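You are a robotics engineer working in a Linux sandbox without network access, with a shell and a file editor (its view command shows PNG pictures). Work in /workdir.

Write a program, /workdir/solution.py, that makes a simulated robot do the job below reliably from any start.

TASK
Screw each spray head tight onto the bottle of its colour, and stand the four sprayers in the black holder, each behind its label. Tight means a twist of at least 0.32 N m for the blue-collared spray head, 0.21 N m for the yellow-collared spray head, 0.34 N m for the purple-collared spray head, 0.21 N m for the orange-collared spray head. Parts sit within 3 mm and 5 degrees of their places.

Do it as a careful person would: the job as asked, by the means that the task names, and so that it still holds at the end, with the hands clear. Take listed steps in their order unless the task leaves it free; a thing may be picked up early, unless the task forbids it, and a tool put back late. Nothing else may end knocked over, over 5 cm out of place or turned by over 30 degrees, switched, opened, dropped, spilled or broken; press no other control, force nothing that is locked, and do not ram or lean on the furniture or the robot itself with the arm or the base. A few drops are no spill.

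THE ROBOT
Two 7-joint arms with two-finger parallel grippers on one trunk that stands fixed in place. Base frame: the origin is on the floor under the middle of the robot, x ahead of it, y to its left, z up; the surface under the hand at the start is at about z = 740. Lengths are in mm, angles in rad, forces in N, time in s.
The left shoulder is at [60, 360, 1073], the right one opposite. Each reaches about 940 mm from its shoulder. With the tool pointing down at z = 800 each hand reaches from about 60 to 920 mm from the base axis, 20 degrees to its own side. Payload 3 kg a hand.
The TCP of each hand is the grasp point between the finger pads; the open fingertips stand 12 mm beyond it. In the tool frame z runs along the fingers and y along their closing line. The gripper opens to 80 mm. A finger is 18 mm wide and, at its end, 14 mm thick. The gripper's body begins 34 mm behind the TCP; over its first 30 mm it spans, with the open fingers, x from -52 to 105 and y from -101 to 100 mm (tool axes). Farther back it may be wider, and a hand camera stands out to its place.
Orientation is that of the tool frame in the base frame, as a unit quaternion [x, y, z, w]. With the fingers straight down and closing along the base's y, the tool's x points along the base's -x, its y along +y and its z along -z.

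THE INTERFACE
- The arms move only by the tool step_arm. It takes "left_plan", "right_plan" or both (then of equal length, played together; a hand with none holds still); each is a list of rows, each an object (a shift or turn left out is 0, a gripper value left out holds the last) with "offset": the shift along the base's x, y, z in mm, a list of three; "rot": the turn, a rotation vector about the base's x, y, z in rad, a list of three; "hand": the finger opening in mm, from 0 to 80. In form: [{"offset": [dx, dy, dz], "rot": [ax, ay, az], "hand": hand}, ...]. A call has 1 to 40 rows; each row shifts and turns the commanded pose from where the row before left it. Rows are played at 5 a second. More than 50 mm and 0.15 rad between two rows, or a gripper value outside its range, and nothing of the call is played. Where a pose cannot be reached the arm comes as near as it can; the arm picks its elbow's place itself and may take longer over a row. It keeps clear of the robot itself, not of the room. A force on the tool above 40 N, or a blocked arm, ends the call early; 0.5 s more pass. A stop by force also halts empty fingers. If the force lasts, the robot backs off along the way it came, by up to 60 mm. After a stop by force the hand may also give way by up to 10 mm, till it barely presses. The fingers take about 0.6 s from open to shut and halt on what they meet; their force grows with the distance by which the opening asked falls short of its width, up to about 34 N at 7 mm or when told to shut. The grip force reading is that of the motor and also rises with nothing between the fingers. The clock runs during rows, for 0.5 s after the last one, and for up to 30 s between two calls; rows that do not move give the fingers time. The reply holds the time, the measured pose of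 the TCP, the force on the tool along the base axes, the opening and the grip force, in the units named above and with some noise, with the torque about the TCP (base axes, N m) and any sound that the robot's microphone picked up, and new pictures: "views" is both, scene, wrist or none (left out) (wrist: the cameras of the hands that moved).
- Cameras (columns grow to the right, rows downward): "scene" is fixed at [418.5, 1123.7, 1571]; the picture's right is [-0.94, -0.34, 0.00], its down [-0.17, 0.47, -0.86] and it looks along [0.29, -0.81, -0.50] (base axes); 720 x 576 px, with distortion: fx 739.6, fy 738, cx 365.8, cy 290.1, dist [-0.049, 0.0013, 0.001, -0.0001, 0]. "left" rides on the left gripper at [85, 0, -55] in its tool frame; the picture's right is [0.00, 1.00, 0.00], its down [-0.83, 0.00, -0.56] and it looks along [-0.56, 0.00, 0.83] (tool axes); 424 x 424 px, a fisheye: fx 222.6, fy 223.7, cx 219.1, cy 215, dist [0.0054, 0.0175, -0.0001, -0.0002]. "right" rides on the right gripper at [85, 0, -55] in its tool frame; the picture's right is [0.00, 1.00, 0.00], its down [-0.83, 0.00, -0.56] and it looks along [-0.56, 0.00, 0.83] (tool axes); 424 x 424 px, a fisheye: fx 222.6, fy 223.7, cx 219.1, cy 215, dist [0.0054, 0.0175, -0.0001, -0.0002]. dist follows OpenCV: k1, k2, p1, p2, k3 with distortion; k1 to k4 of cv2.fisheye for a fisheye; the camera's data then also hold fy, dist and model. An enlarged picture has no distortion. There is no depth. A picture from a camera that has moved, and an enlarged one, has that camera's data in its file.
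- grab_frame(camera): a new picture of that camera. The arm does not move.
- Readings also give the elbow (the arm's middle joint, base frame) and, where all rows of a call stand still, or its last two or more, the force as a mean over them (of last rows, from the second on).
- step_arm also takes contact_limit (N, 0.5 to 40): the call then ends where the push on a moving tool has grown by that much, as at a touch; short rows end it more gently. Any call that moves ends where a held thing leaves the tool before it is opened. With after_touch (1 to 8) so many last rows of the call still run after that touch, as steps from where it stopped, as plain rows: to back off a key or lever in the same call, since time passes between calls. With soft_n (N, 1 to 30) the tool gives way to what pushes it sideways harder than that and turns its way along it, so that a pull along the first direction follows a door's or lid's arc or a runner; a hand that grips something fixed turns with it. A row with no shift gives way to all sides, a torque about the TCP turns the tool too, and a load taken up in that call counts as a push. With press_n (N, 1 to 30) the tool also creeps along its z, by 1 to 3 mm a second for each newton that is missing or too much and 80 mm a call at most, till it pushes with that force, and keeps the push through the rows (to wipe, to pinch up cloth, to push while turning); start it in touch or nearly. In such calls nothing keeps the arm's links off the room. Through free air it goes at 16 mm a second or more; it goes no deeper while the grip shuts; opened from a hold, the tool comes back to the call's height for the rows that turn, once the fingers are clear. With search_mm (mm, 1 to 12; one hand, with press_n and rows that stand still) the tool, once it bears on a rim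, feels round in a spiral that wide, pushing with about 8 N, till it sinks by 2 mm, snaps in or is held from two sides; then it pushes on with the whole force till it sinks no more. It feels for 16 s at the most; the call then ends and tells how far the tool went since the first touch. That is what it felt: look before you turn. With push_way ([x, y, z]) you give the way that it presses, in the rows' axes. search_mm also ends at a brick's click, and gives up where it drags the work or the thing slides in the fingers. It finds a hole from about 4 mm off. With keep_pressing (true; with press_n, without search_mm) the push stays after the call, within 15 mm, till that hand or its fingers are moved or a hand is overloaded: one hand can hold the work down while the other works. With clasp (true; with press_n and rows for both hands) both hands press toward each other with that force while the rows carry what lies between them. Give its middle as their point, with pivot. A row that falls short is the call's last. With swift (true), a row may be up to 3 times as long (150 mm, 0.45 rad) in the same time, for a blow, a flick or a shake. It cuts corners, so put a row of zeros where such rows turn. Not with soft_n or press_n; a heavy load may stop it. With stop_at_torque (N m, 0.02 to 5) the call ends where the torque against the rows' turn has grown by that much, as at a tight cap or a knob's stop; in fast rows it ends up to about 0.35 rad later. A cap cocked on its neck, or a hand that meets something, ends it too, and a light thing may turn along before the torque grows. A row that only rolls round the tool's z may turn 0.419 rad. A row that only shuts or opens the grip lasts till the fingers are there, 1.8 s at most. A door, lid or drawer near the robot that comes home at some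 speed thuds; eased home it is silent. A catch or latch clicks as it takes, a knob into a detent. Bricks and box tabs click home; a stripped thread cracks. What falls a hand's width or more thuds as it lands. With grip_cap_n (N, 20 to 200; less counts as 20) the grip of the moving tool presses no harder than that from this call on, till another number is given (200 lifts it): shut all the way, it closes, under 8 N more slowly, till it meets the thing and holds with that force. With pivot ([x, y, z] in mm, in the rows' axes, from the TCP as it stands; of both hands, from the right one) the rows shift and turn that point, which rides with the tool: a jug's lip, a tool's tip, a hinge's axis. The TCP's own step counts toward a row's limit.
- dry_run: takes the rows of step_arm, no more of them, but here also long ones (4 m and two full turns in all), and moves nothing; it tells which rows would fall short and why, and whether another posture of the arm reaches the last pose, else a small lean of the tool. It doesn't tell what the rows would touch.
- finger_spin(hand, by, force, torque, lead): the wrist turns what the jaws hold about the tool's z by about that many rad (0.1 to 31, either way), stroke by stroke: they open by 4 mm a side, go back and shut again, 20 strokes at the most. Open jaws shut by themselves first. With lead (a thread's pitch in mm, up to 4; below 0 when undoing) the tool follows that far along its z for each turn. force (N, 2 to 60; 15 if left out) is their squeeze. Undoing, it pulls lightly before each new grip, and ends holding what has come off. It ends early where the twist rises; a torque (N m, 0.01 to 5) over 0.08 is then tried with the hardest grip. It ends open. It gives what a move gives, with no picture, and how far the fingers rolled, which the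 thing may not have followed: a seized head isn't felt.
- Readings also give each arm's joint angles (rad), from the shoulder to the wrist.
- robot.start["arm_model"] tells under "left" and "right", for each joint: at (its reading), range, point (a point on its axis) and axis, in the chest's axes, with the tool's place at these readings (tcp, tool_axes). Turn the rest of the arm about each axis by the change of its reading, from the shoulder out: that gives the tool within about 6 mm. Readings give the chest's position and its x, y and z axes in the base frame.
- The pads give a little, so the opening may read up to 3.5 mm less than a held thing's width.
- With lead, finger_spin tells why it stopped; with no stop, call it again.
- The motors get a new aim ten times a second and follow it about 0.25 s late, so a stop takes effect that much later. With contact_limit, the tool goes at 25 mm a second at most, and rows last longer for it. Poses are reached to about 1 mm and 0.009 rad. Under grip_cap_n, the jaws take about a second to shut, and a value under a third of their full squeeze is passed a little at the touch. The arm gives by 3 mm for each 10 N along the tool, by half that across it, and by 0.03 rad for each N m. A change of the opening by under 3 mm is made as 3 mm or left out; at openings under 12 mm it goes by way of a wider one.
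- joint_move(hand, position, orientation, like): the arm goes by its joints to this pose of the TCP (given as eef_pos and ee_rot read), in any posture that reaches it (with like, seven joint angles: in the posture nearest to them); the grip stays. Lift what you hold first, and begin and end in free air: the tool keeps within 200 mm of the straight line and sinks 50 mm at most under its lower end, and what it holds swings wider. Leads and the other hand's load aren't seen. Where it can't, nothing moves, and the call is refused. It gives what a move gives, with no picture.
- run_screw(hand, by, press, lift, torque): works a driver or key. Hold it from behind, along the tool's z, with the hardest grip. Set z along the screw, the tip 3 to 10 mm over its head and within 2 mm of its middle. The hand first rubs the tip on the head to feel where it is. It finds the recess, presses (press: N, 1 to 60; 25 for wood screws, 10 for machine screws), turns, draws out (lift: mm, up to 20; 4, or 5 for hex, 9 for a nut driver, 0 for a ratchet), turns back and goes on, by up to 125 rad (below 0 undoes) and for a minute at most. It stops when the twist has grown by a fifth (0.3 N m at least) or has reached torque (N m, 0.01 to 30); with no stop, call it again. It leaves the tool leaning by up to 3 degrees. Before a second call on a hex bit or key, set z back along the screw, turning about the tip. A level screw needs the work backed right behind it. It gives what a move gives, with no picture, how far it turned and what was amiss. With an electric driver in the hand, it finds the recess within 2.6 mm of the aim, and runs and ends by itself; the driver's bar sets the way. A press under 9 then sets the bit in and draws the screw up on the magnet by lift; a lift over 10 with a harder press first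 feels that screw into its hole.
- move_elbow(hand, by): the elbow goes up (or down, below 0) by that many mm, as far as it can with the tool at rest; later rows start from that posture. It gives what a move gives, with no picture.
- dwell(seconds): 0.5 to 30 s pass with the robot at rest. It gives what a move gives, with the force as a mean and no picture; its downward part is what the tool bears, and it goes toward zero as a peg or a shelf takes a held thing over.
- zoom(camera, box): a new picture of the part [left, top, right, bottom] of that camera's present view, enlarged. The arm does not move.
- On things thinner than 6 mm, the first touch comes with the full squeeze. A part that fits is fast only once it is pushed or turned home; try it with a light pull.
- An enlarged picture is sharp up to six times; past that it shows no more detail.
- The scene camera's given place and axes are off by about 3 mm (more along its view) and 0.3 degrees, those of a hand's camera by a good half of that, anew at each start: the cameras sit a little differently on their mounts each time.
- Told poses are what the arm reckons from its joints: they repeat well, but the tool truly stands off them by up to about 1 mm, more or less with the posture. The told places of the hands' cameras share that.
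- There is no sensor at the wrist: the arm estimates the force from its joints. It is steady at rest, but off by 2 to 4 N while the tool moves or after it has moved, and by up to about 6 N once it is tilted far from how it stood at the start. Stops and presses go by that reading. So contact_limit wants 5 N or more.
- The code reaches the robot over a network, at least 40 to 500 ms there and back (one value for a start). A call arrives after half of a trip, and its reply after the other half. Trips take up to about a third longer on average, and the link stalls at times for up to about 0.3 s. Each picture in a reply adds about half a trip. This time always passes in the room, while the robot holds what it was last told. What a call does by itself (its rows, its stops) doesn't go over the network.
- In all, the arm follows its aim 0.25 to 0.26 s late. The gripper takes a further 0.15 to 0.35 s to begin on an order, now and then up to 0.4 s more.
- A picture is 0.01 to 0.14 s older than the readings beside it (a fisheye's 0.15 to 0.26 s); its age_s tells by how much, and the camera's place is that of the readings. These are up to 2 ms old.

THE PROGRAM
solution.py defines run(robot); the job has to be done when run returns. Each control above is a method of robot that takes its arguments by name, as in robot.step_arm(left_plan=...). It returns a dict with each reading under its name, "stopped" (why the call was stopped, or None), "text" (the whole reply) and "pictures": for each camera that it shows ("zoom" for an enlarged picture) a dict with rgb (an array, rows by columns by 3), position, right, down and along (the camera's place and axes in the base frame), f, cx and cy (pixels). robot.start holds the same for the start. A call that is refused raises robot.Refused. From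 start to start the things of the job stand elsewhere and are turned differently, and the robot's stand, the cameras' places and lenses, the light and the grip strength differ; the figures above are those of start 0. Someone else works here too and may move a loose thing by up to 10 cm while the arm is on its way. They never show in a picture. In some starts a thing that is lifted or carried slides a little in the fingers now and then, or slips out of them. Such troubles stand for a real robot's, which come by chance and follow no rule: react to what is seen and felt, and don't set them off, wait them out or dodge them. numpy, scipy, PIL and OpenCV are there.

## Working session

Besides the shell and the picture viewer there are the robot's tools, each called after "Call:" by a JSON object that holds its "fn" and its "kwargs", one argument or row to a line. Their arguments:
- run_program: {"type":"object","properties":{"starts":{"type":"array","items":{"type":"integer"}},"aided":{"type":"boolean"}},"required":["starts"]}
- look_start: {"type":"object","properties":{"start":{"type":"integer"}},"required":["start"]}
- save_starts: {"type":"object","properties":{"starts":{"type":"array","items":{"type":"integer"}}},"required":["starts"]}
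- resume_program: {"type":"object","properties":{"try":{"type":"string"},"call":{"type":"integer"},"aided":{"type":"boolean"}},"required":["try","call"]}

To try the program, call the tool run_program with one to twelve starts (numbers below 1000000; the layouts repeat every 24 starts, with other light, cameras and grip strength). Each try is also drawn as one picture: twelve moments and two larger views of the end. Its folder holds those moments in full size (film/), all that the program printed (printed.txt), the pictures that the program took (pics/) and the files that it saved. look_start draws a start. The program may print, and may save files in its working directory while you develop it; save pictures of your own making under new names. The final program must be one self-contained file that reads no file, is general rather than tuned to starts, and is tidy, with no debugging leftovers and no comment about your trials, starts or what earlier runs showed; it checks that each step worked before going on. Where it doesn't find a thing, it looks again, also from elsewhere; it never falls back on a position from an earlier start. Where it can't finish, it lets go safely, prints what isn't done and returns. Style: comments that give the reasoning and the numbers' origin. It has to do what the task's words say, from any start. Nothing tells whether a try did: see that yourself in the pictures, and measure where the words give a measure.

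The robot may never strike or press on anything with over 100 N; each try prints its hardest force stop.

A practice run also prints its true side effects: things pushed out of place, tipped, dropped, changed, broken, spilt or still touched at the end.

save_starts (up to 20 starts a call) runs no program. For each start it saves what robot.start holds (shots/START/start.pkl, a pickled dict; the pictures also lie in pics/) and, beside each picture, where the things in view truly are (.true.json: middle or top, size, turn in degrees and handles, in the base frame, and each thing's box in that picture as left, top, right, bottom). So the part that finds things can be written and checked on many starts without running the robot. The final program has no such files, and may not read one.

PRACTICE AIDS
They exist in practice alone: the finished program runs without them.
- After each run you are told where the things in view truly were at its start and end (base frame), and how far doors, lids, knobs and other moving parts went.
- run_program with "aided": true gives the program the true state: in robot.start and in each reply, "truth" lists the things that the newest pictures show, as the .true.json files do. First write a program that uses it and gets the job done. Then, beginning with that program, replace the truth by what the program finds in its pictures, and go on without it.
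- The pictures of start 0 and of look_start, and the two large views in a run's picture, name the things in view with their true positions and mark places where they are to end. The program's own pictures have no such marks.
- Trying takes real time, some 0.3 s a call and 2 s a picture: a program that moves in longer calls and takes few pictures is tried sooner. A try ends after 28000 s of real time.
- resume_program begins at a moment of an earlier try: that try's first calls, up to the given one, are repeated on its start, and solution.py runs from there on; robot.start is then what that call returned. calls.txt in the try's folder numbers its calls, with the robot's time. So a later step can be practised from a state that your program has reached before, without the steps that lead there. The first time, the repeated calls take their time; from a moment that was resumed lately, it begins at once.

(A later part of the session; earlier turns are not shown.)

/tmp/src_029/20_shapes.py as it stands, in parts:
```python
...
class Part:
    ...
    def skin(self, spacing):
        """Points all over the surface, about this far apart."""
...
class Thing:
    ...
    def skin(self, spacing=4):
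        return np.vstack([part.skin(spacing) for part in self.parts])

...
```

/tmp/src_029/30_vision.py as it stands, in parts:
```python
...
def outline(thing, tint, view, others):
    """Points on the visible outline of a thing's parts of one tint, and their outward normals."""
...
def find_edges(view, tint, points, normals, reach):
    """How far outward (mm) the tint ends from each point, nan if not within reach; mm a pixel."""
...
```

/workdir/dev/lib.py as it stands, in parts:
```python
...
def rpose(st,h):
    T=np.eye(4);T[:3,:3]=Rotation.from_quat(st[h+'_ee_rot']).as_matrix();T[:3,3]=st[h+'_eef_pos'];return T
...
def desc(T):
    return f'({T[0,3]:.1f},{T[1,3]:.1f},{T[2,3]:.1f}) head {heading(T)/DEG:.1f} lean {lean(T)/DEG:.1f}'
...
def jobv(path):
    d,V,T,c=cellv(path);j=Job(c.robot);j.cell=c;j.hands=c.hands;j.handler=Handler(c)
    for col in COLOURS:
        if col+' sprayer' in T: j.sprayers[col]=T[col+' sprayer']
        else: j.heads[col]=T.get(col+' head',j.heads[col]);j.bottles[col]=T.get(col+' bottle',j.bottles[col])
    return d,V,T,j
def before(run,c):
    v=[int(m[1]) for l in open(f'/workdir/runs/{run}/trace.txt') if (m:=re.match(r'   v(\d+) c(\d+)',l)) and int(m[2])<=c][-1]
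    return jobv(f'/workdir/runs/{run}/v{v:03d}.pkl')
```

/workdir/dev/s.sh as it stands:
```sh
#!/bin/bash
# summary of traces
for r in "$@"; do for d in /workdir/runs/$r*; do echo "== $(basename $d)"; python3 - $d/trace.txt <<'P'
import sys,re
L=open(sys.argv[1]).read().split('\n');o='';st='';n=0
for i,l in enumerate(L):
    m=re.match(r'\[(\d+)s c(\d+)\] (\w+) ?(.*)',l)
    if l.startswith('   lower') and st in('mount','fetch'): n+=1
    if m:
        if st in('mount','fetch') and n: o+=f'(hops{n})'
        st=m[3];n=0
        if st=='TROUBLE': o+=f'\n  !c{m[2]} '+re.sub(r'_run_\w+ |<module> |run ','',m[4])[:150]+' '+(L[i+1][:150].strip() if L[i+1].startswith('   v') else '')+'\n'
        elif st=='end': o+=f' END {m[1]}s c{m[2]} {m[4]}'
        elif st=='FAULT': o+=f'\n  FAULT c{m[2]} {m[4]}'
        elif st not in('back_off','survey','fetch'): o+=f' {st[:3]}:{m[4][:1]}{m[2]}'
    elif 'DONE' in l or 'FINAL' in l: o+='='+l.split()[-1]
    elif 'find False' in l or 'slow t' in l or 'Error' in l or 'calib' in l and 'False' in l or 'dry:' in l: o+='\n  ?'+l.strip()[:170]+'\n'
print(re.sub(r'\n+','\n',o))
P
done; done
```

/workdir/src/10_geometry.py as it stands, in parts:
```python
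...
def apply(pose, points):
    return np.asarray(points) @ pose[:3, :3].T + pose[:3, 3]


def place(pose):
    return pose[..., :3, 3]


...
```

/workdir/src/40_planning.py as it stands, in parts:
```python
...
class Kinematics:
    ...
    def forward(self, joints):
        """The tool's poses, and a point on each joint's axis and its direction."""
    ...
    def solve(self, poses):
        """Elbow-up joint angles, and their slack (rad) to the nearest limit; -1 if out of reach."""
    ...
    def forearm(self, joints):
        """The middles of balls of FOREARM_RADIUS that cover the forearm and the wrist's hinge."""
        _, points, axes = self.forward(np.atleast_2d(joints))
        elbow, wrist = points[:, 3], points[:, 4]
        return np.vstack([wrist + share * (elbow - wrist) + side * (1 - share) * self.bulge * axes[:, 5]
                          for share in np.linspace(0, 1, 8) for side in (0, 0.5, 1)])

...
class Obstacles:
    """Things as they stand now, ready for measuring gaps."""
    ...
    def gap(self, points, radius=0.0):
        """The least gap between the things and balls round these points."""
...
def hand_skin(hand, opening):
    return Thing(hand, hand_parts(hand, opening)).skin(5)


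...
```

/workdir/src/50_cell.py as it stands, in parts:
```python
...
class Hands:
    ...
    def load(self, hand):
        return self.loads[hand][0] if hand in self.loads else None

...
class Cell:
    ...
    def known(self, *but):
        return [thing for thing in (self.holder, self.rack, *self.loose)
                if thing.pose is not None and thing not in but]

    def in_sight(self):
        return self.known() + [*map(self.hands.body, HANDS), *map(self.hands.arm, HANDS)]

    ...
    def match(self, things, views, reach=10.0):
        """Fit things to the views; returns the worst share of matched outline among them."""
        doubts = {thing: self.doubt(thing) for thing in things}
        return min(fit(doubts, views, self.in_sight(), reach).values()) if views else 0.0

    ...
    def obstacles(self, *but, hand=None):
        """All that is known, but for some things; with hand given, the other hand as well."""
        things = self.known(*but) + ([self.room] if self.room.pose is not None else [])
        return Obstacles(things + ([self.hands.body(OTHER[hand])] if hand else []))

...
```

Call:
{"fn": "run_program", "kwargs": {
  "starts": [78,86,91,87,88,90,92,94]
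}}

```text
start 78: the program ran to its end; ended at 1609 s after 1064 calls; force stops 0; side effects: washed yellow head on the floor; picture: runs/033_start78/film.png
truly, at the start (base frame, mm): blue bottle middle [617.0, 81.0, 809.0], turned -81.0 degrees; yellow bottle middle [482.0, -30.0, 811.0], turned -97.0 degrees; purple bottle middle [834.0, 55.0, 809.0], turned -53.0 degrees; orange bottle middle [475.0, 104.0, 811.0], turned -23.0 degrees; blue-collared spray head middle [713.0, -485.0, 839.0], turned -90.0 degrees; yellow-collared spray head middle [503.0, -485.0, 839.0], turned -90.0 degrees; purple-collared spray head middle [573.0, -485.0, 839.0], turned -90.0 degrees; orange-collared spray head middle [643.0, -485.0, 839.0], turned -90.0 degrees; yellow trigger middle [503.0, -457.0, 885.0], turned to -0.0 degrees (shut 0.0, open 20.0); purple trigger middle [573.0, -457.0, 885.0], turned to -0.0 degrees (shut 0.0, open 20.0); orange trigger middle [643.0, -457.0, 885.0], turned to -0.0 degrees (shut 0.0, open 20.0); blue trigger middle [713.0, -457.0, 885.0], turned to -0.0 degrees (shut 0.0, open 20.0)
truly, at the end (base frame, mm): blue bottle middle [431.0, -226.0, 809.0], turned -100.0 degrees; yellow bottle middle [431.0, -371.0, 811.0], turned -124.0 degrees; purple bottle middle [667.0, -237.0, 813.0], turned -75.0 degrees; orange bottle middle [669.0, -338.0, 815.0], turned 33.0 degrees; blue-collared spray head middle [900.0, -302.0, 765.0], turned 150.0 degrees; yellow-collared spray head middle [315.0, -346.0, 25.0], turned -25.0 degrees; purple-collared spray head middle [684.0, -237.0, 843.0], turned 180.0 degrees; orange-collared spray head middle [686.0, -342.0, 846.0], turned 166.0 degrees; orange trigger middle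 [714.0, -349.0, 892.0], turned to -0.0 degrees (shut 0.0, open 20.0); purple trigger middle [713.0, -237.0, 889.0], turned to -0.0 degrees (shut 0.0, open 20.0)
truly, parts that move: yellow trigger turns from 0 (shut) to 20 (open) degrees: -0 at the start, -0 to -0 on the way, -0 at the end; purple trigger turns from 0 (shut) to 20 (open) degrees: -0 at the start, -0 to -0 on the way, -0 at the end; orange trigger turns from 0 (shut) to 20 (open) degrees: -0 at the start, -0 to -0 on the way, -0 at the end; blue trigger turns from 0 (shut) to 20 (open) degrees: -0 at the start, -0 to -0 on the way, -0 at the end
Looking again: the yellow head slipped out of the right hand
Looking again: the yellow head is not where it was
Looking again: the blue head slipped out of the right hand
Looking again: the yellow head is not where it was
Looking again: the blue head is not where it was
Looking again: the blue head is not where it was
Looking again: the orange head slipped out of the right hand
Looking again: stopped in row 9 (right hand): the arm was blocked (forearm on something outside); the commanded pose is now the measured one
Looking again: none of the remaining things is found and within reach

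start 86: the program ran to its end; ended at 1750 s after 842 calls; force stops 0; side effects: none; picture: runs/033_start86/film.png
truly, at the start (base frame, mm): blue bottle middle [696.0, 286.0, 809.0], turned -88.0 degrees; yellow bottle middle [580.0, 156.0, 811.0], turned 77.0 degrees; purple bottle middle [869.0, 248.0, 809.0], turned -58.0 degrees; orange bottle middle [587.0, 296.0, 811.0], turned -71.0 degrees; blue-collared spray head middle [813.0, -285.0, 839.0], turned -90.0 degrees; yellow-collared spray head middle [603.0, -285.0, 839.0], turned -90.0 degrees; purple-collared spray head middle [673.0, -285.0, 839.0], turned -90.0 degrees; orange-collared spray head middle [743.0, -285.0, 839.0], turned -90.0 degrees; yellow trigger middle [603.0, -257.0, 885.0], turned to -0.0 degrees (shut 0.0, open 20.0); purple trigger middle [673.0, -257.0, 885.0], turned to -0.0 degrees (shut 0.0, open 20.0); orange trigger middle [743.0, -257.0, 885.0], turned to -0.0 degrees (shut 0.0, open 20.0); blue trigger middle [813.0, -257.0, 885.0], turned to -0.0 degrees (shut 0.0, open 20.0); lane divider middle [648.0, -575.0, 775.0], turned -90.0 degrees
truly, at the end (base frame, mm): blue bottle middle [767.0, 162.0, 813.0], turned -126.0 degrees; yellow bottle middle [768.0, 62.0, 815.0], turned 162.0 degrees; purple bottle middle [768.0, -37.0, 813.0], turned 12.0 degrees; orange bottle middle [768.0, -138.0, 815.0], turned -108.0 degrees; blue-collared spray head middle [784.0, 162.0, 843.0], turned -180.0 degrees; yellow-collared spray head middle [785.0, 62.0, 846.0], turned -179.0 degrees; purple-collared spray head middle [785.0, -37.0, 843.0], turned -179.0 degrees; orange-collared spray head middle [785.0, -138.0, 846.0], turned 180.0 degrees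; orange trigger middle [813.0, -138.0, 892.0], turned to -0.0 degrees (shut 0.0, open 20.0); blue trigger middle [813.0, 163.0, 889.0], turned to -0.0 degrees (shut 0.0, open 20.0); yellow trigger middle [813.0, 63.0, 892.0], turned to -0.0 degrees (shut 0.0, open 20.0); purple trigger middle [814.0, -36.0, 889.0], turned to -0.0 degrees (shut 0.0, open 20.0)
truly, parts that move: yellow trigger turns from 0 (shut) to 20 (open) degrees: -0 at the start, -0 to -0 on the way, -0 at the end; purple trigger turns from 0 (shut) to 20 (open) degrees: -0 at the start, -0 to -0 on the way, -0 at the end; orange trigger turns from 0 (shut) to 20 (open) degrees: -0 at the start, -0 to -0 on the way, -0 at the end; blue trigger turns from 0 (shut) to 20 (open) degrees: -0 at the start, -0 to -0 on the way, -0 at the end
Looking again: the yellow head slipped out of the right hand
Looking again: the purple head slipped out of the right hand

start 91: the program ran to its end; ended at 1415 s after 848 calls; force stops 0; side effects: none; picture: runs/033_start91/film.png
truly, at the start (base frame, mm): blue bottle middle [697.0, 295.0, 809.0], turned -90.0 degrees; yellow bottle middle [548.0, 61.0, 811.0], turned 150.0 degrees; purple bottle middle [869.0, 219.0, 809.0], turned -67.0 degrees; orange bottle middle [540.0, 190.0, 811.0], turned -108.0 degrees; blue-collared spray head middle [813.0, -285.0, 839.0], turned -90.0 degrees; yellow-collared spray head middle [603.0, -285.0, 839.0], turned -90.0 degrees; purple-collared spray head middle [673.0, -285.0, 839.0], turned -90.0 degrees; orange-collared spray head middle [743.0, -285.0, 839.0], turned -90.0 degrees; yellow trigger middle [603.0, -257.0, 885.0], turned to -0.0 degrees (shut 0.0, open 20.0); purple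 trigger middle [673.0, -257.0, 885.0], turned to -0.0 degrees (shut 0.0, open 20.0); orange trigger middle [743.0, -257.0, 885.0], turned to -0.0 degrees (shut 0.0, open 20.0); blue trigger middle [813.0, -257.0, 885.0], turned to -0.0 degrees (shut 0.0, open 20.0)
truly, at the end (base frame, mm): blue bottle middle [769.0, 162.0, 813.0], turned -134.0 degrees; yellow bottle middle [769.0, 63.0, 815.0], turned -128.0 degrees; purple bottle middle [768.0, -37.0, 813.0], turned -99.0 degrees; orange bottle middle [766.0, -138.0, 815.0], turned -6.0 degrees; blue-collared spray head middle [786.0, 162.0, 843.0], turned 180.0 degrees; yellow-collared spray head middle [786.0, 63.0, 846.0], turned -179.0 degrees; purple-collared spray head middle [785.0, -36.0, 843.0], turned -179.0 degrees; orange-collared spray head middle [783.0, -138.0, 846.0], turned 178.0 degrees; orange trigger middle [812.0, -139.0, 892.0], turned to -0.0 degrees (shut 0.0, open 20.0); blue trigger middle [814.0, 162.0, 889.0], turned to -0.0 degrees (shut 0.0, open 20.0); yellow trigger middle [814.0, 64.0, 892.0], turned to -0.0 degrees (shut 0.0, open 20.0); purple trigger middle [813.0, -36.0, 889.0], turned to -0.0 degrees (shut 0.0, open 20.0)
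truly, parts that move: yellow trigger turns from 0 (shut) to 20 (open) degrees: -0 at the start, -0 to -0 on the way, -0 at the end; purple trigger turns from 0 (shut) to 20 (open) degrees: -0 at the start, -0 to -0 on the way, -0 at the end; orange trigger turns from 0 (shut) to 20 (open) degrees: -0 at the start, -0 to -0 on the way, -0 at the end; blue trigger turns from 0 (shut) to 20 (open) degrees: -0 at the start, -0 to -0 on the way, -0 at the end
Looking again: the yellow head slipped out of the right hand
Looking again: the orange head slipped out of the right hand

start 87: the program ran to its end; ended at 1380 s after 726 calls; force stops 0; side effects: none; picture: runs/033_start87/film.png
truly, at the start (base frame, mm): blue bottle middle [701.0, 296.0, 809.0], turned -90.0 degrees; yellow bottle middle [633.0, 68.0, 811.0], turned -87.0 degrees; purple bottle middle [932.0, 145.0, 809.0], turned -16.0 degrees; orange bottle middle [573.0, 300.0, 811.0], turned -117.0 degrees; blue-collared spray head middle [813.0, -285.0, 839.0], turned -90.0 degrees; yellow-collared spray head middle [603.0, -285.0, 839.0], turned -90.0 degrees; purple-collared spray head middle [673.0, -285.0, 839.0], turned -90.0 degrees; orange-collared spray head middle [743.0, -285.0, 839.0], turned -90.0 degrees; yellow trigger middle [603.0, -257.0, 885.0], turned to -0.0 degrees (shut 0.0, open 20.0); purple trigger middle [673.0, -257.0, 885.0], turned to -0.0 degrees (shut 0.0, open 20.0); orange trigger middle [743.0, -257.0, 885.0], turned to -0.0 degrees (shut 0.0, open 20.0); blue trigger middle [813.0, -257.0, 885.0], turned to -0.0 degrees (shut 0.0, open 20.0)
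truly, at the end (base frame, mm): blue bottle middle [768.0, 162.0, 813.0], turned -136.0 degrees; yellow bottle middle [768.0, 61.0, 815.0], turned -127.0 degrees; purple bottle middle [768.0, -37.0, 813.0], turned -43.0 degrees; orange bottle middle [767.0, -138.0, 815.0], turned -138.0 degrees; blue-collared spray head middle [785.0, 162.0, 843.0], turned -180.0 degrees; yellow-collared spray head middle [785.0, 61.0, 846.0], turned -179.0 degrees; purple-collared spray head middle [785.0, -36.0, 843.0], turned -179.0 degrees; orange-collared spray head middle [784.0, -139.0, 846.0], turned 177.0 degrees; orange trigger middle [812.0, -140.0, 892.0], turned to -0.0 degrees (shut 0.0, open 20.0); blue trigger middle [813.0, 162.0, 889.0], turned to -0.0 degrees (shut 0.0, open 20.0); yellow trigger middle [814.0, 62.0, 892.0], turned to -0.0 degrees (shut 0.0, open 20.0); purple trigger middle [813.0, -36.0, 889.0], turned to -0.0 degrees (shut 0.0, open 20.0)
truly, parts that move: yellow trigger turns from 0 (shut) to 20 (open) degrees: -0 at the start, -0 to -0 on the way, -0 at the end; purple trigger turns from 0 (shut) to 20 (open) degrees: -0 at the start, -0 to -0 on the way, -0 at the end; orange trigger turns from 0 (shut) to 20 (open) degrees: -0 at the start, -0 to -0 on the way, -0 at the end; blue trigger turns from 0 (shut) to 20 (open) degrees: -0 at the start, -0 to -0 on the way, -0 at the end
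Looking again: the yellow head slipped out of the right hand
Looking again: the purple head slipped out of the right hand

start 88: the program ran to its end; ended at 1337 s after 743 calls; force stops 0; side effects: none; picture: runs/033_start88/film.png
truly, at the start (base frame, mm): blue bottle middle [715.0, 297.0, 809.0], turned -96.0 degrees; yellow bottle middle [581.0, 135.0, 811.0], turned -92.0 degrees; purple bottle middle [888.0, 287.0, 809.0], turned -64.0 degrees; orange bottle middle [545.0, 283.0, 811.0], turned 91.0 degrees; blue-collared spray head middle [813.0, -285.0, 839.0], turned -90.0 degrees; yellow-collared spray head middle [603.0, -285.0, 839.0], turned -90.0 degrees; purple-collared spray head middle [673.0, -285.0, 839.0], turned -90.0 degrees; orange-collared spray head middle [743.0, -285.0, 839.0], turned -90.0 degrees; yellow trigger middle [603.0, -257.0, 885.0], turned to -0.0 degrees (shut 0.0, open 20.0); purple trigger middle [673.0, -257.0, 885.0], turned to -0.0 degrees (shut 0.0, open 20.0); orange trigger middle [743.0, -257.0, 885.0], turned to -0.0 degrees (shut 0.0, open 20.0); blue trigger middle [813.0, -257.0, 885.0], turned to -0.0 degrees (shut 0.0, open 20.0)
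truly, at the end (base frame, mm): blue bottle middle [768.0, 163.0, 813.0], turned 164.0 degrees; yellow bottle middle [768.0, 64.0, 815.0], turned -96.0 degrees; purple bottle middle [767.0, -36.0, 813.0], turned -94.0 degrees; orange bottle middle [770.0, -137.0, 815.0], turned 70.0 degrees; blue-collared spray head middle [786.0, 164.0, 843.0], turned -179.0 degrees; yellow-collared spray head middle [785.0, 64.0, 846.0], turned -180.0 degrees; purple-collared spray head middle [784.0, -36.0, 843.0], turned -179.0 degrees; orange-collared spray head middle [787.0, -136.0, 846.0], turned -178.0 degrees; orange trigger middle [815.0, -135.0, 892.0], turned to -0.0 degrees (shut 0.0, open 20.0); blue trigger middle [814.0, 164.0, 889.0], turned to -0.0 degrees (shut 0.0, open 20.0); yellow trigger middle [814.0, 64.0, 892.0], turned to -0.0 degrees (shut 0.0, open 20.0); purple trigger middle [812.0, -36.0, 889.0], turned to -0.0 degrees (shut 0.0, open 20.0)
truly, parts that move: yellow trigger turns from 0 (shut) to 20 (open) degrees: -0 at the start, -0 to -0 on the way, -0 at the end; purple trigger turns from 0 (shut) to 20 (open) degrees: -0 at the start, -0 to -0 on the way, -0 at the end; orange trigger turns from 0 (shut) to 20 (open) degrees: -0 at the start, -0 to -0 on the way, -0 at the end; blue trigger turns from 0 (shut) to 20 (open) degrees: -0 at the start, -0 to -0 on the way, -0 at the end
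Looking again: the blue head slipped out of the right hand

start 90: the program ran to its end; ended at 1530 s after 816 calls; force stops 0; side effects: none; picture: runs/033_start90/film.png
truly, at the start (base frame, mm): blue bottle middle [714.0, 296.0, 809.0], turned -87.0 degrees; yellow bottle middle [595.0, 174.0, 811.0], turned 26.0 degrees; purple bottle middle [890.0, 297.0, 809.0], turned -91.0 degrees; orange bottle middle [541.0, 310.0, 811.0], turned -91.0 degrees; blue-collared spray head middle [813.0, -285.0, 839.0], turned -90.0 degrees; yellow-collared spray head middle [603.0, -285.0, 839.0], turned -90.0 degrees; purple-collared spray head middle [673.0, -285.0, 839.0], turned -90.0 degrees; orange-collared spray head middle [743.0, -285.0, 839.0], turned -90.0 degrees; yellow trigger middle [603.0, -257.0, 885.0], turned to -0.0 degrees (shut 0.0, open 20.0); purple trigger middle [673.0, -257.0, 885.0], turned to -0.0 degrees (shut 0.0, open 20.0); orange trigger middle [743.0, -257.0, 885.0], turned to -0.0 degrees (shut 0.0, open 20.0); blue trigger middle [813.0, -257.0, 885.0], turned to -0.0 degrees (shut 0.0, open 20.0)
truly, at the end (base frame, mm): blue bottle middle [768.0, 163.0, 813.0], turned -98.0 degrees; yellow bottle middle [768.0, 63.0, 815.0], turned 19.0 degrees; purple bottle middle [768.0, -37.0, 813.0], turned -48.0 degrees; orange bottle middle [767.0, -137.0, 815.0], turned -16.0 degrees; blue-collared spray head middle [785.0, 163.0, 843.0], turned -179.0 degrees; yellow-collared spray head middle [785.0, 63.0, 846.0], turned -180.0 degrees; purple-collared spray head middle [785.0, -37.0, 843.0], turned -180.0 degrees; orange-collared spray head middle [784.0, -137.0, 846.0], turned 179.0 degrees; orange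 trigger middle [813.0, -137.0, 892.0], turned to -0.0 degrees (shut 0.0, open 20.0); blue trigger middle [813.0, 164.0, 889.0], turned to -0.0 degrees (shut 0.0, open 20.0); yellow trigger middle [814.0, 63.0, 892.0], turned to -0.0 degrees (shut 0.0, open 20.0); purple trigger middle [813.0, -37.0, 889.0], turned to -0.0 degrees (shut 0.0, open 20.0)
truly, parts that move: yellow trigger turns from 0 (shut) to 20 (open) degrees: -0 at the start, -0 to -0 on the way, -0 at the end; purple trigger turns from 0 (shut) to 20 (open) degrees: -0 at the start, -0 to -0 on the way, -0 at the end; orange trigger turns from 0 (shut) to 20 (open) degrees: -0 at the start, -0 to -0 on the way, -0 at the end; blue trigger turns from 0 (shut) to 20 (open) degrees: -0 at the start, -0 to -0 on the way, -0 at the end
Looking again: the yellow head slipped out of the right hand
Looking again: stopped in row 11 (left hand): the held thing left the tool; the commanded pose is now the measured one
Looking again: the orange bottle slipped out of the left hand
Looking again: the orange bottle slipped out of the right hand
Looking again: the orange head slipped out of the right hand
Looking again: the purple head slipped out of the right hand
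Looking again: the orange head slipped out of the left hand

start 92: the program ran to its end; ended at 1489 s after 800 calls; force stops 0; side effects: none; picture: runs/033_start92/film.png
truly, at the start (base frame, mm): blue bottle middle [690.0, 309.0, 809.0], turned -96.0 degrees; yellow bottle middle [595.0, 179.0, 811.0], turned -124.0 degrees; purple bottle middle [901.0, 308.0, 809.0], turned -77.0 degrees; orange bottle middle [573.0, 324.0, 811.0], turned 14.0 degrees; blue-collared spray head middle [813.0, -285.0, 839.0], turned -90.0 degrees; yellow-collared spray head middle [603.0, -285.0, 839.0], turned -90.0 degrees; purple-collared spray head middle [673.0, -285.0, 839.0], turned -90.0 degrees; orange-collared spray head middle [743.0, -285.0, 839.0], turned -90.0 degrees; yellow trigger middle [603.0, -257.0, 885.0], turned to -0.0 degrees (shut 0.0, open 20.0); purple trigger middle [673.0, -257.0, 885.0], turned to -0.0 degrees (shut 0.0, open 20.0); orange trigger middle [743.0, -257.0, 885.0], turned to -0.0 degrees (shut 0.0, open 20.0); blue trigger middle [813.0, -257.0, 885.0], turned to -0.0 degrees (shut 0.0, open 20.0)
truly, at the end (base frame, mm): blue bottle middle [768.0, 165.0, 813.0], turned 67.0 degrees; yellow bottle middle [768.0, 63.0, 815.0], turned 132.0 degrees; purple bottle middle [768.0, -37.0, 813.0], turned -179.0 degrees; orange bottle middle [769.0, -138.0, 815.0], turned -37.0 degrees; blue-collared spray head middle [751.0, 161.0, 843.0], turned 14.0 degrees; yellow-collared spray head middle [785.0, 63.0, 846.0], turned -179.0 degrees; purple-collared spray head middle [785.0, -36.0, 843.0], turned -179.0 degrees; orange-collared spray head middle [786.0, -138.0, 846.0], turned 180.0 degrees; blue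 trigger middle [724.0, 153.0, 889.0], turned to -0.0 degrees (shut 0.0, open 20.0); orange trigger middle [814.0, -138.0, 892.0], turned to -0.0 degrees (shut 0.0, open 20.0); yellow trigger middle [813.0, 63.0, 892.0], turned to -0.0 degrees (shut 0.0, open 20.0); purple trigger middle [814.0, -36.0, 889.0], turned to -0.0 degrees (shut 0.0, open 20.0)
truly, parts that move: yellow trigger turns from 0 (shut) to 20 (open) degrees: -0 at the start, -0 to -0 on the way, -0 at the end; purple trigger turns from 0 (shut) to 20 (open) degrees: -0 at the start, -0 to -0 on the way, -0 at the end; orange trigger turns from 0 (shut) to 20 (open) degrees: -0 at the start, -0 to -0 on the way, -0 at the end; blue trigger turns from 0 (shut) to 20 (open) degrees: -0 at the start, -0 to -0 on the way, -0 at the end
Looking again: the yellow head slipped out of the right hand
Looking again: the blue sprayer slipped out of the left hand

start 94: the program ran to its end; ended at 1682 s after 785 calls; force stops 0; side effects: none; picture: runs/033_start94/film.png
truly, at the start (base frame, mm): blue bottle middle [711.0, 388.0, 809.0], turned -86.0 degrees; yellow bottle middle [558.0, 224.0, 811.0], turned -101.0 degrees; purple bottle middle [908.0, 261.0, 809.0], turned -136.0 degrees; orange bottle middle [596.0, 343.0, 811.0], turned -78.0 degrees; blue-collared spray head middle [813.0, -185.0, 839.0], turned -90.0 degrees; yellow-collared spray head middle [603.0, -185.0, 839.0], turned -90.0 degrees; purple-collared spray head middle [673.0, -185.0, 839.0], turned -90.0 degrees; orange-collared spray head middle [743.0, -185.0, 839.0], turned -90.0 degrees; purple trigger middle [673.0, -157.0, 885.0], turned to -0.0 degrees (shut 0.0, open 20.0); yellow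 trigger middle [603.0, -157.0, 885.0], turned to -0.0 degrees (shut 0.0, open 20.0); orange trigger middle [743.0, -157.0, 885.0], turned to -0.0 degrees (shut 0.0, open 20.0); blue trigger middle [813.0, -157.0, 885.0], turned to -0.0 degrees (shut 0.0, open 20.0)
truly, at the end (base frame, mm): blue bottle middle [768.0, 263.0, 813.0], turned -104.0 degrees; yellow bottle middle [772.0, 49.0, 799.0], turned -81.0 degrees; purple bottle middle [580.0, 117.0, 809.0], turned 158.0 degrees; orange bottle middle [770.0, -41.0, 815.0], turned -113.0 degrees; blue-collared spray head middle [785.0, 263.0, 843.0], turned -180.0 degrees; yellow-collared spray head middle [788.0, 79.0, 789.0], turned -57.0 degrees; purple-collared spray head middle [587.0, 101.0, 839.0], turned 113.0 degrees; orange-collared spray head middle [787.0, -39.0, 846.0], turned -175.0 degrees; purple trigger middle [598.0, 75.0, 885.0], turned to -0.0 degrees (shut 0.0, open 20.0); orange trigger middle [815.0, -37.0, 892.0], turned to -0.0 degrees (shut 0.0, open 20.0); blue trigger middle [813.0, 263.0, 889.0], turned to -0.0 degrees (shut 0.0, open 20.0); yellow trigger middle [810.0, 127.0, 775.0], turned to -0.0 degrees (shut 0.0, open 20.0)
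truly, parts that move: purple trigger turns from 0 (shut) to 20 (open) degrees: -0 at the start, -0 to -0 on the way, -0 at the end; yellow trigger turns from 0 (shut) to 20 (open) degrees: -0 at the start, -0 to -0 on the way, -0 at the end; orange trigger turns from 0 (shut) to 20 (open) degrees: -0 at the start, -0 to -0 on the way, -0 at the end; blue trigger turns from 0 (shut) to 20 (open) degrees: -0 at the start, -0 to -0 on the way, -0 at the end
Looking again: the yellow sprayer slipped out of the left hand
Looking again: the purple head slipped out of the right hand
Looking again: the yellow sprayer cannot be brought to a place for work
Looking again: the yellow sprayer cannot be brought to a place for work
Looking again: no hand can take the purple sprayer to its cup
Looking again: no hand can take the purple sprayer to its cup
Looking again: no hand can take the purple sprayer to its cup
Looking again: no hand can take the purple sprayer to its cup
Looking again: no hand can take the purple sprayer to its cup
```

```bash
cd /workdir && dev/s.sh 033_start78 033_start90 | cut -c1-250 | grep -v "find False"; grep -n -B12 -A3 "TROUBLE.*blocked" runs/033_start78/trace.txt | cut -c1-220
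```

```text
== 033_start78
 tra:y38 mou:y57
  FAULT c74 My (501.7,-468.1,334.9) a103 l0.1
  !c75 the yellow head slipped out of the right hand < mount feed travel follow _fplay play 
 mou:y107
  !c115 the yellow head is not where it was < mount fetch take close_in measure v16 c115 r yellow head (357.5,170.2,125.7) a-135 l68.6 q0.03
 tra:b154 mou:b173
  FAULT c188 Mb (694.2,-476.0,331.8) a83 l0.4
  !c189 the blue head slipped out of the right hand < mount feed travel follow _fplay play 
 tra:y243 mou:y263
  !c271 the yellow head is not where it was < mount fetch take close_in measure v33 c271 r yellow head (817.5,99.2,147.0) a-163 l35.7 q0.06
 tra:b304 mou:b324 tra:b324
  !c332 the blue head is not where it was < fetch transfer take close_in measure v40 c332 r blue head (867.2,-322.1,20.8) a-62 l140.7 q0.50
 mou:b368 tra:b368
  !c376 the blue head is not where it was < fetch transfer take close_in measure v44 c376 r blue head (860.8,-318.1,26.7) a-57 l137.6 q0.51
 tra:o410 mou:o427
  !c444 the orange head slipped out of the right hand < mount feed travel follow _fplay play 
 tra:o491 mou:o509(hops1) scr:o538 she:o605=2.07 she:o633=1.79
 tra:p710 mou:p728(hops1) scr:p758 she:p809=1.50
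 tra:p886 mou:b904 tra:b904
  !c915 stopped in row 9 (right hand): the arm was blocked (forearm on something outside); the commanded pose is now the measured one < fetch transfer take cl 
 she:p956=1.19
  !c1028 none of the remaining things is found and within reach < plan_next 
  !c1064 none of the remaining things is found and within reach < plan_next 
 END 1606s c1064 real 2190s cpu 543s
== 033_start90
 tra:y32 mou:y53
  FAULT c72 Cy (586.1,-77.6,234.8) a-0 l0.3
  !c73 the yellow head slipped out of the right hand < mount feed move follow _fplay play 
 mou:y83(hops1) scr:y105 she:y173=0.81 tra:o213
  !c226 stopped in row 11 (left hand): the held thing left the tool; the commanded pose is now the measured one < transfer set_down travel 
  !c227 the orange bottle slipped out of the left hand < back_off let_go lower _fplay play 
 tra:o239
  !c251 the orange bottle slipped out of the right hand < transfer set_down travel follow _fplay play 
 mou:o263
  FAULT c280 Bo (675.1,-191.3,334.0) a54 l0.4
  !c281 the orange head slipped out of the right hand < mount feed travel follow _fplay play 
 tra:b294 mou:b313(hops2) scr:b346 she:b421=1.01 tra:p466 mou:p486
  !c497 the purple head slipped out of the right hand < fetch lift_out lift move follow _fplay play 
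 mou:p510(hops1) scr:p538 she:p594=0.71 mou:o628
  !c645 the orange head slipped out of the left hand < mount feed travel follow _fplay play 
 mou:o655(hops1) scr:o689 she:o756=1.39=0.92=0.61=0.46=0.83 END 1523s c816 real 1657s cpu 83s
261-   v102 c891 r purple sprayer (664.4,-237.9,3.9) a-2 l0.0 q0.89
262-   grip purple sprayer r [664.5,-237.9,183.6] w14.5 F[1.1,1.6,-0.7] tilt 30 [-0.3, 0.4, 0.5, 2.2, -1.1, 0.2, 1.2]
263-   v103 c899 r purple sprayer (789.8,91.0,8.7) a30 l0.4 q0.88
264-   lower True r [785.5,88.8,179.8] w14.4 F[-1.1,2.6,1.3] (788.0,89.1,-2.2) a30 l0.4
265-   v104 c904 r purple sprayer (786.9,88.9,-0.1) a29 l0.0 q0.96
266-[1356s c904] mount blue
267-[1356s c904] fetch blue head blue bottle
268-[1356s c904] transfer blue head
269-   v105 c913 r blue head (868.4,-318.0,20.0) a-30 l101.2 q0.85
270-      | the right forearm leant on something, up to 69 N
271-      | hardest press of base, trunk or arm so far: 46 N
272-      | stopped in row 9 (right hand): the arm was blocked (forearm on something outside); the commanded pose is now the measured one
273:[1385s c915] TROUBLE stopped in row 9 (right hand): the arm was blocked (forearm on something outside); the commanded pose is now the measured one < fetch transfer take close_in move
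274-[1385s c915] back_off
275-      | hardest press of base, trunk or arm so far: 46 N
276-      | hardest press of base, trunk or arm so far: 46 N
```

View /workdir/runs/033_start78/film.png

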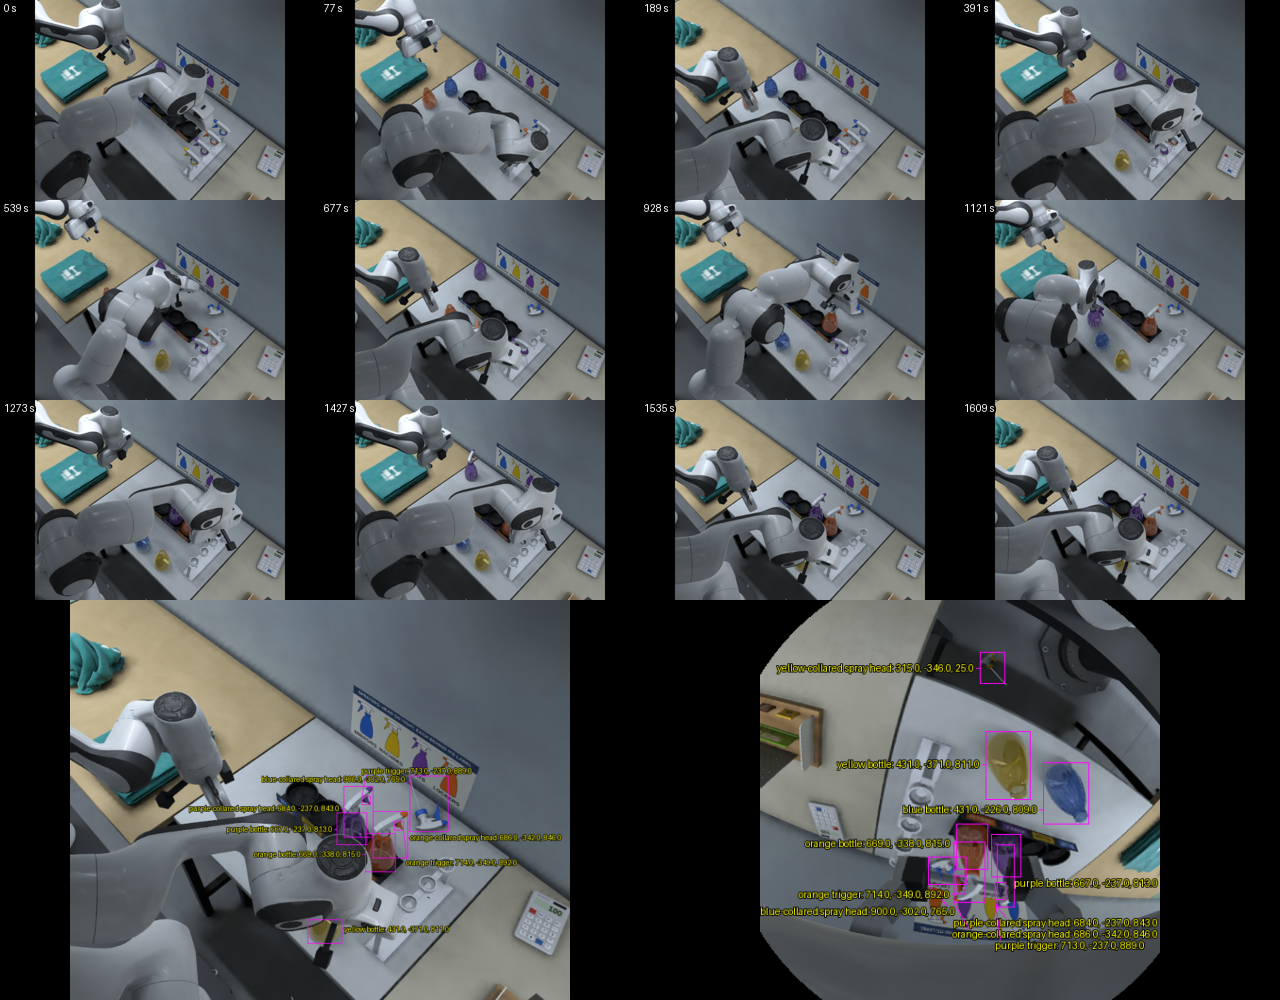

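```bash
cd /workdir && cat > /tmp/a.py <<'E'
exec(open('/workdir/dev/lib.py').read())
d,V,T,j=before('033_start78',915)
M=pickle.load(open('runs/033_start78/moves.pkl','rb'))
arm=j.hands.arms['right']
print(desc(j.cell.holder.pose), desc(T['blue head'].pose))
for c,n,k,st in M:
    if 908<=c<=916 and 'right_plan' in k:
        q=np.array(st['right_joint angles']);P=rpose(st,'right')
        qs,sl=arm.solve(P)
        print(c,len(k['right_plan']),place(P),P[:3,2],q,qs[0],sl)
        for nm,qq in (('true',q),('model',qs[0])):
            print('   ',nm,{t.name:round(Obstacles([t]).gap(arm.forearm(qq),55)) for t in j.cell.known()+[j.cell.room] if Obstacles([t]).gap(arm.forearm(qq),55)<39})
        _,pts,ax=arm.forward(q[None]);print('   ',pts[0,3:].round().tolist(), 'hand',{t.name:round(Obstacles([t]).gap(apply(P,hand_skin('right',round(st['right_grip_width']))))) for t in [j.cell.room,T['orange sprayer']]})
E
python3 /tmp/a.py; grep -n "blue head" runs/033_start78/trace.txt | tail -n 8 | cut -c1-150
```

```text
(666.8,-189.8,738.2) head -0.1 lean 0.3 (868.4,-318.0,760.0) head -29.8 lean 101.2
909 40 [ 799.3 -238.7  972.2] [ 0.1  -0.11 -0.99] [-0.18  0.76  0.53  1.31 -0.54  1.13  0.8 ] [ 0.2   0.69 -0.01  1.34 -0.14  1.05  0.61] [0.79]
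    true {}
    model {}
    [[333.0, -368.0, 1252.0], [700.0, -255.0, 1173.0], [700.0, -255.0, 1173.0], [790.0, -228.0, 1070.0]] hand {'room': 40, 'orange sprayer': 40}
910 27 [ 807.1 -301.1  857.4] [-0.  -0.1 -1. ] [-0.2   0.95  0.45  1.24 -0.53  1.07  0.89] [ 0.11  0.89 -0.01  1.26 -0.1   1.    0.7 ] [0.71]
    true {}
    model {}
    [[361.0, -385.0, 1196.0], [724.0, -310.0, 1066.0], [724.0, -310.0, 1066.0], [807.0, -290.0, 957.0]] hand {'room': 15, 'orange sprayer': 19}
911 3 [ 809.8 -299.4  857. ] [-0.01 -0.1  -0.99] [-0.19  0.96  0.45  1.22 -0.53  1.09  0.89] [ 0.11  0.91 -0.01  1.23 -0.11  1.02  0.71] [0.68]
    true {}
    model {}
    [[363.0, -382.0, 1192.0], [728.0, -307.0, 1066.0], [728.0, -307.0, 1066.0], [810.0, -288.0, 956.0]] hand {'room': 12, 'orange sprayer': 20}
914 6 [ 837.9 -334.1  797.7] [ 0.11 -0.04 -0.99] [-0.24  1.09  0.42  1.17 -0.54  0.88  0.81] [ 0.05  1.04 -0.01  1.19 -0.05  0.81  0.59] [0.64]
    true {'orange sprayer': 2}
    model {'orange sprayer': 7}
    [[374.0, -401.0, 1151.0], [731.0, -352.0, 995.0], [731.0, -352.0, 995.0], [827.0, -331.0, 897.0]] hand {'room': -10, 'orange sprayer': 27}
915 10 [ 854.7 -332.6  793.8] [ 0.13 -0.03 -0.99] [-0.2   1.16  0.41  1.05 -0.53  0.89  0.79] [ 0.05  1.11 -0.01  1.07 -0.04  0.84  0.59] [0.52]
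    true {'orange sprayer': -1}
    model {'orange sprayer': 2}
    [[380.0, -393.0, 1130.0], [744.0, -348.0, 989.0], [744.0, -348.0, 989.0], [842.0, -328.0, 894.0]] hand {'room': -27, 'orange sprayer': 34}
916 3 [ 854.9 -332.8  793.9] [ 0.13 -0.03 -0.99] [-0.2   1.16  0.41  1.05 -0.53  0.89  0.79] [ 0.05  1.11 -0.01  1.07 -0.04  0.83  0.59] [0.52]
    true {'orange sprayer': -1}
    model {'orange sprayer': 2}
    [[380.0, -393.0, 1130.0], [744.0, -348.0, 988.0], [744.0, -348.0, 988.0], [842.0, -329.0, 892.0]] hand {'room': -27, 'orange sprayer': 33}
103:[511s c368] fetch blue head blue bottle
104:[511s c368] transfer blue head
105:[535s c376] TROUBLE the blue head is not where it was < fetch transfer take close_in measure
106:   v44 c376 r blue head (860.8,-318.1,26.7) a-57 l137.6 q0.51
197:   v79 c674 find True blue head (840.5,-291.4,51.1) a-32 l101.0 q0.23
267:[1356s c904] fetch blue head blue bottle
268:[1356s c904] transfer blue head
269:   v105 c913 r blue head (868.4,-318.0,20.0) a-30 l101.2 q0.85
```

```bash
cd /workdir && grep -n "find True.*head" runs/033_start78/trace.txt | cut -c1-150; cat > /tmp/a.py <<'E'
exec(open('/workdir/dev/lib.py').read())
for run in sorted(glob.glob('runs/03[123]_*')):
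  for l in open(run+'/trace.txt'):
    m=re.match(r'   v(\d+) c(\d+) find True (\w+ \w+)',l)
    if m and int(m[2])>60:
        try: d,V,T,j=jobv(f'/workdir/{run}/v{int(m[1]):03d}.pkl')
        except Exception as e: print(run,m[1],'x');continue
        t=T[m[3]];g=j.cell.obstacles(t).gap(apply(t.pose,t.skin()));o=[]
        col=t.name.split()[0]
        for v in V:
            P,N=outline(t,col,v,j.cell.in_sight())
            if len(P): of,px=find_edges(v,col,P,N,1.5);o.append(f"{v.camera[0]}{(np.nan_to_num(abs(of),nan=99)<1+px).sum()}/{len(P)}")
        print(run[5:],m[1],t.name,desc(t.pose),'gap %.0f'%g,*o)
E
python3 /tmp/a.py 2>&1 | cut -c1-130 | sed 's/_start/ /;s/head \(-\?[0-9]\)/a\1/;s/lean /l/'
```

```text
10:   v5 c26 find True blue head (715.9,-504.1,127.1) a94 l0.5 q0.35
11:   v6 c29 find True yellow head (504.3,-504.0,128.1) a91 l0.0 q0.17
12:   v7 c32 find True purple head (575.8,-504.2,127.8) a93 l0.1 q0.23
13:   v8 c35 find True orange head (647.5,-504.3,127.6) a94 l0.6 q0.23
33:   v15 c107 find True yellow head (357.5,170.2,125.7) a-135 l68.6 q0.41
61:   v26 c218 find True purple head (572.9,-505.3,136.0) a90 l27.5 q0.97
63:   v28 c234 find True yellow head (817.5,99.2,147.0) a-163 l35.7 q0.08
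64:   v29 c243 find True blue head (882.8,-316.7,1.0) a-86 l130.0 q0.00
81:   v36 c304 find True yellow head (403.5,177.2,150.1) a-167 l48.0 q0.23
101:   v43 c368 find True yellow head (370.3,161.4,78.1) a24 l110.1 q0.42
111:   v47 c410 find True yellow head (401.3,177.3,153.8) a-164 l49.8 q0.41
130:   v54 c464 find True orange head (537.3,-157.3,19.4) a-31 l101.1 q0.97
197:   v79 c674 find True blue head (840.5,-291.4,51.1) a-32 l101.0 q0.23
031 72 13 yellow head (619.3,-247.7,880.3) a69.3 l48.0 gap -7 l129/129 r112/112
031 72 14 purple head (672.0,-252.9,875.1) a82.9 l27.7 gap -8 l71/71 r51/53
031 72 16 yellow head (483.1,-1.5,759.4) a-144.7 l101.0 gap 0 l119/123 r125/129 s5/124
031 72 66 blue sprayer (583.1,174.4,792.0) a-26.1 l103.8 gap 0 l247/255 r269/271 s29/244
031 72 75 purple head (688.0,-181.3,759.3) a-66.4 l100.4 gap -1 l107/110 r131/132
031 76 27 orange bottle (648.9,-1.6,740.0) a114.6 l0.0 gap 0 l152/165 r146/162 s161/172
031 76 32 orange head (742.0,-303.7,875.8) a51.9 l27.8 gap -8 l93/93 r66/67
031 76 61 purple sprayer (765.3,-26.3,834.3) a-54.4 l117.9 gap 1 l89/93 r153/186 s105/139
031 78 24 yellow sprayer (694.2,-161.5,810.9) a161.1 l91.9 gap -0 l65/65 r27/58 s19/195
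031 79 60 blue bottle (618.4,-30.1,739.9) a-155.6 l0.0 gap 0 l151/157 r156/156 s172/175
031 85 45 blue head (810.5,-303.0,873.9) a88.1 l25.8 gap -8 l27/27 r27/31 s50/55
031 86 13 yellow head (520.6,-226.6,802.5) a37.6 l87.4 gap 0 l92/96 r31/36 s11/92
031 86 75 purple head (669.8,-302.5,877.5) a71.5 l26.9 gap -8 l84/87 r82/88
031 87 44 purple bottle (836.1,227.2,780.0) a-141.0 l91.4 gap 0 l155/157 s32/181
031 88 14 yellow head (582.5,-75.4,881.2) a-0.2 l0.4 gap -37 l92/93 r63/63 s0/4
031 88 21 orange head (741.7,-302.0,874.2) a89.9 l27.7 gap -8 l65/65 r78/78
031 88 23 orange head (761.7,26.3,781.2) a11.8 l120.3 gap -15 l71/130 r39/105 s15/124
031 90 14 yellow head (595.2,-79.5,879.0) a2.8 l22.4 gap -18 l89/89 r56/56 s19/90
031 90 21 orange head (741.2,-303.2,875.0) a89.2 l27.1 gap -7 l71/72 r88/88 s9/33
031 90 23 orange head (745.0,-259.6,894.2) a90.8 l58.6 gap -8 l90/92 r84/84 s8/60
031 90 41 blue head (796.8,-217.0,759.5) a-66.0 l100.5 gap 1 l33/33 r101/101 s2/40
031 91 31 orange head (587.0,-78.4,881.9) a-0.9 l0.4 gap -36 l95/95 r60/60
031 91 67 orange head (597.9,-62.7,879.4) a-73.7 l23.5 gap -17 l22/22 r37/38
031 92 30 blue head (590.4,-80.0,878.3) a-1.2 l0.5 gap -38 l94/97 r60/60 s16/92
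031 92 32 blue head (594.6,-79.4,875.5) a20.2 l20.2 gap -16 l96/97 r43/43 s7/97
031 94 28 purple head (673.4,-204.1,874.5) a110.1 l27.9 gap -8 l74/74 r69/69 s17/56
031 94 29 orange head (458.9,-7.8,759.4) a58.6 l101.0 gap 0 l147/148 r117/117
032 72 13 yellow head (619.4,-247.2,880.5) a66.9 l48.9 gap -7 l127/130 r112/112
032 72 14 purple head (671.7,-253.2,875.3) a80.5 l27.1 gap -8 l70/70 r50/53
032 72 51 blue head (920.8,-154.1,759.4) a-69.8 l101.3 gap -41 l5/5 r15/16 s4/116
032 76 27 orange head (587.2,-80.3,882.4) a-0.8 l0.5 gap -37 l91/92 r60/60 s6/16
032 76 47 purple bottle (582.3,-0.2,739.9) a-96.9 l0.0 gap 1 l160/160 r142/152 s160/161
032 85 24 yellow sprayer (612.8,-28.8,740.0) a113.7 l0.0 gap 0 l153/154 r130/171 s88/92
032 85 34 yellow sprayer (765.1,60.5,744.0) a178.5 l0.0 gap -13 l72/78 r154/167 s88/94
032 85 35 purple head (670.7,-302.2,876.3) a94.6 l27.2 gap -8 l68/70 r90/90
032 85 36 orange head (685.8,-239.3,759.5) a66.2 l100.7 gap 0 l99/109 r110/114
032 85 42 blue head (529.7,134.2,878.8) a-1.1 l0.3 gap -37 l63/63 s35/101
032 87 28 orange head (768.5,-7.6,799.3) a-100.8 l159.6 gap -15 l58/94 r80/133 s4/31
032 87 32 blue bottle (555.4,208.1,740.0) a-80.9 l0.0 gap 0 l121/124 s28/158
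032 87 55 purple head (529.4,134.2,879.1) a-0.4 l0.5 gap -38 l63/63 s11/101
032 88 14 yellow head (582.3,-76.2,881.1) a0.1 l0.4 gap -37 l93/94 r60/60 s0/4
032 88 33 orange head (741.6,-302.0,874.1) a90.8 l27.1 gap -8 l68/70 r88/88
032 88 61 blue sprayer (642.6,-32.7,791.1) a6.5 l103.1 gap 1 l254/260 r236/248 s139/251
032 90 66 purple bottle (570.5,4.0,739.9) a96.0 l0.0 gap 1 l138/158 r136/151 s95/178
032 90 69 purple head (534.6,-53.8,759.4) a6.6 l99.2 gap 1 l25/26 r120/121 s8/67
032 92 31 blue head (590.5,-81.1,878.3) a-1.6 l0.5 gap -38 l93/95 r60/60 s17/92
032 92 59 orange sprayer (652.8,-175.1,826.3) a-139.3 l106.8 gap -27 l141/145 r174/176 s16/184
032 92 64 purple head (672.6,-305.0,874.7) a107.1 l27.9 gap -8 l71/71 r76/76 s0/74
033 78 15 yellow head (357.5,170.2,865.7) a-134.8 l68.6 gap -3 s35/46
033 78 26 purple head (572.9,-505.3,876.0) a90.4 l27.5 gap -7 l54/68 r68/87 s6/86
033 78 28 yellow head (817.5,99.2,887.0) a-162.8 l35.7 gap 14 s34/94
033 78 29 blue head (882.8,-316.7,741.0) a-85.9 l130.0 gap -18 r87/123 s21/125
033 78 36 yellow head (403.5,177.2,890.1) a-166.9 l48.0 gap -17 s32/46
033 78 43 yellow head (370.3,161.4,818.1) a24.1 l110.1 gap 2 s6/56
033 78 47 yellow head (401.3,177.3,893.8) a-164.4 l49.8 gap -10 s35/47
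033 78 52 blue bottle (430.5,-227.6,739.9) a-22.5 l0.0 gap 2 l149/164 r118/145 s25/79
033 78 54 orange head (537.3,-157.3,759.4) a-30.9 l101.1 gap 3 l115/123 r130/130 s0/14
033 78 79 blue head (840.5,-291.4,791.1) a-31.6 l101.0 gap -18 l80/91 r0/1 s2/86
033 86 13 yellow head (688.8,-339.6,765.2) a157.9 l101.9 gap 4 l126/138 r37/38 s5/69
033 86 14 purple head (672.3,-303.0,877.1) a98.0 l28.2 gap -8 l70/75 r50/55
033 86 15 orange head (740.6,-303.6,876.7) a89.9 l27.0 gap -7 l71/73 r87/92
033 86 50 purple head (578.7,15.4,759.4) a-95.3 l101.0 gap -4 l78/79 r42/42 s7/35
033 87 13 yellow head (653.6,-76.9,759.4) a-130.5 l100.8 gap -2 l90/92 r144/146 s20/82
033 87 49 purple head (597.6,-79.0,876.0) a0.9 l23.0 gap -19 l88/88 r54/54 s0/42
033 88 45 blue head (640.7,-224.4,759.4) a85.5 l100.7 gap 1 l118/121 r136/137
033 90 29 orange bottle (533.0,219.7,739.9) a-127.1 l0.0 gap 1 l126/126 r74/74 s113/181
033 90 31 orange bottle (584.3,-18.4,739.9) a9.6 l0.0 gap 1 l169/169 r154/155 s133/185
033 90 33 orange head (584.0,-255.9,759.2) a35.5 l100.1 gap 1 l120/120 r129/131 s4/116
033 90 56 purple head (670.5,-303.2,875.2) a86.7 l27.3 gap -8 l68/69 r82/82 s6/25
033 91 14 yellow head (674.5,-199.4,759.6) a157.2 l101.1 gap 1 l115/122 r106/108
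033 91 41 purple head (671.8,-304.5,875.1) a90.1 l28.0 gap -8 l63/63 r62/63
033 91 42 orange head (699.3,-253.4,758.2) a-125.8 l95.0 gap 0 l118/119 r104/105
033 92 13 yellow bottle (601.1,-17.6,739.9) a-134.6 l0.0 gap 0 l170/170 r156/156 s79/185
033 92 14 yellow head (655.7,-254.8,758.2) a-61.1 l95.2 gap 0 l93/105 r91/91 s4/108
033 92 15 purple head (673.1,-305.7,874.5) a88.4 l28.1 gap -8 l64/66 r63/68 s1/76
033 92 50 blue sprayer (595.1,175.2,792.1) a-56.4 l103.8 gap 1 l264/266 s25/225
033 94 48 purple bottle (568.9,105.8,739.9) a-101.4 l0.0 gap -0 l145/159 r144/151 s35/43
033 94 49 purple head (611.0,-79.0,759.6) a50.0 l101.5 gap -0 l108/112 r129/129
033 94 52 yellow sprayer (713.7,13.3,820.3) a123.0 l106.7 gap -5 l259/269 r152/154 s35/242
```

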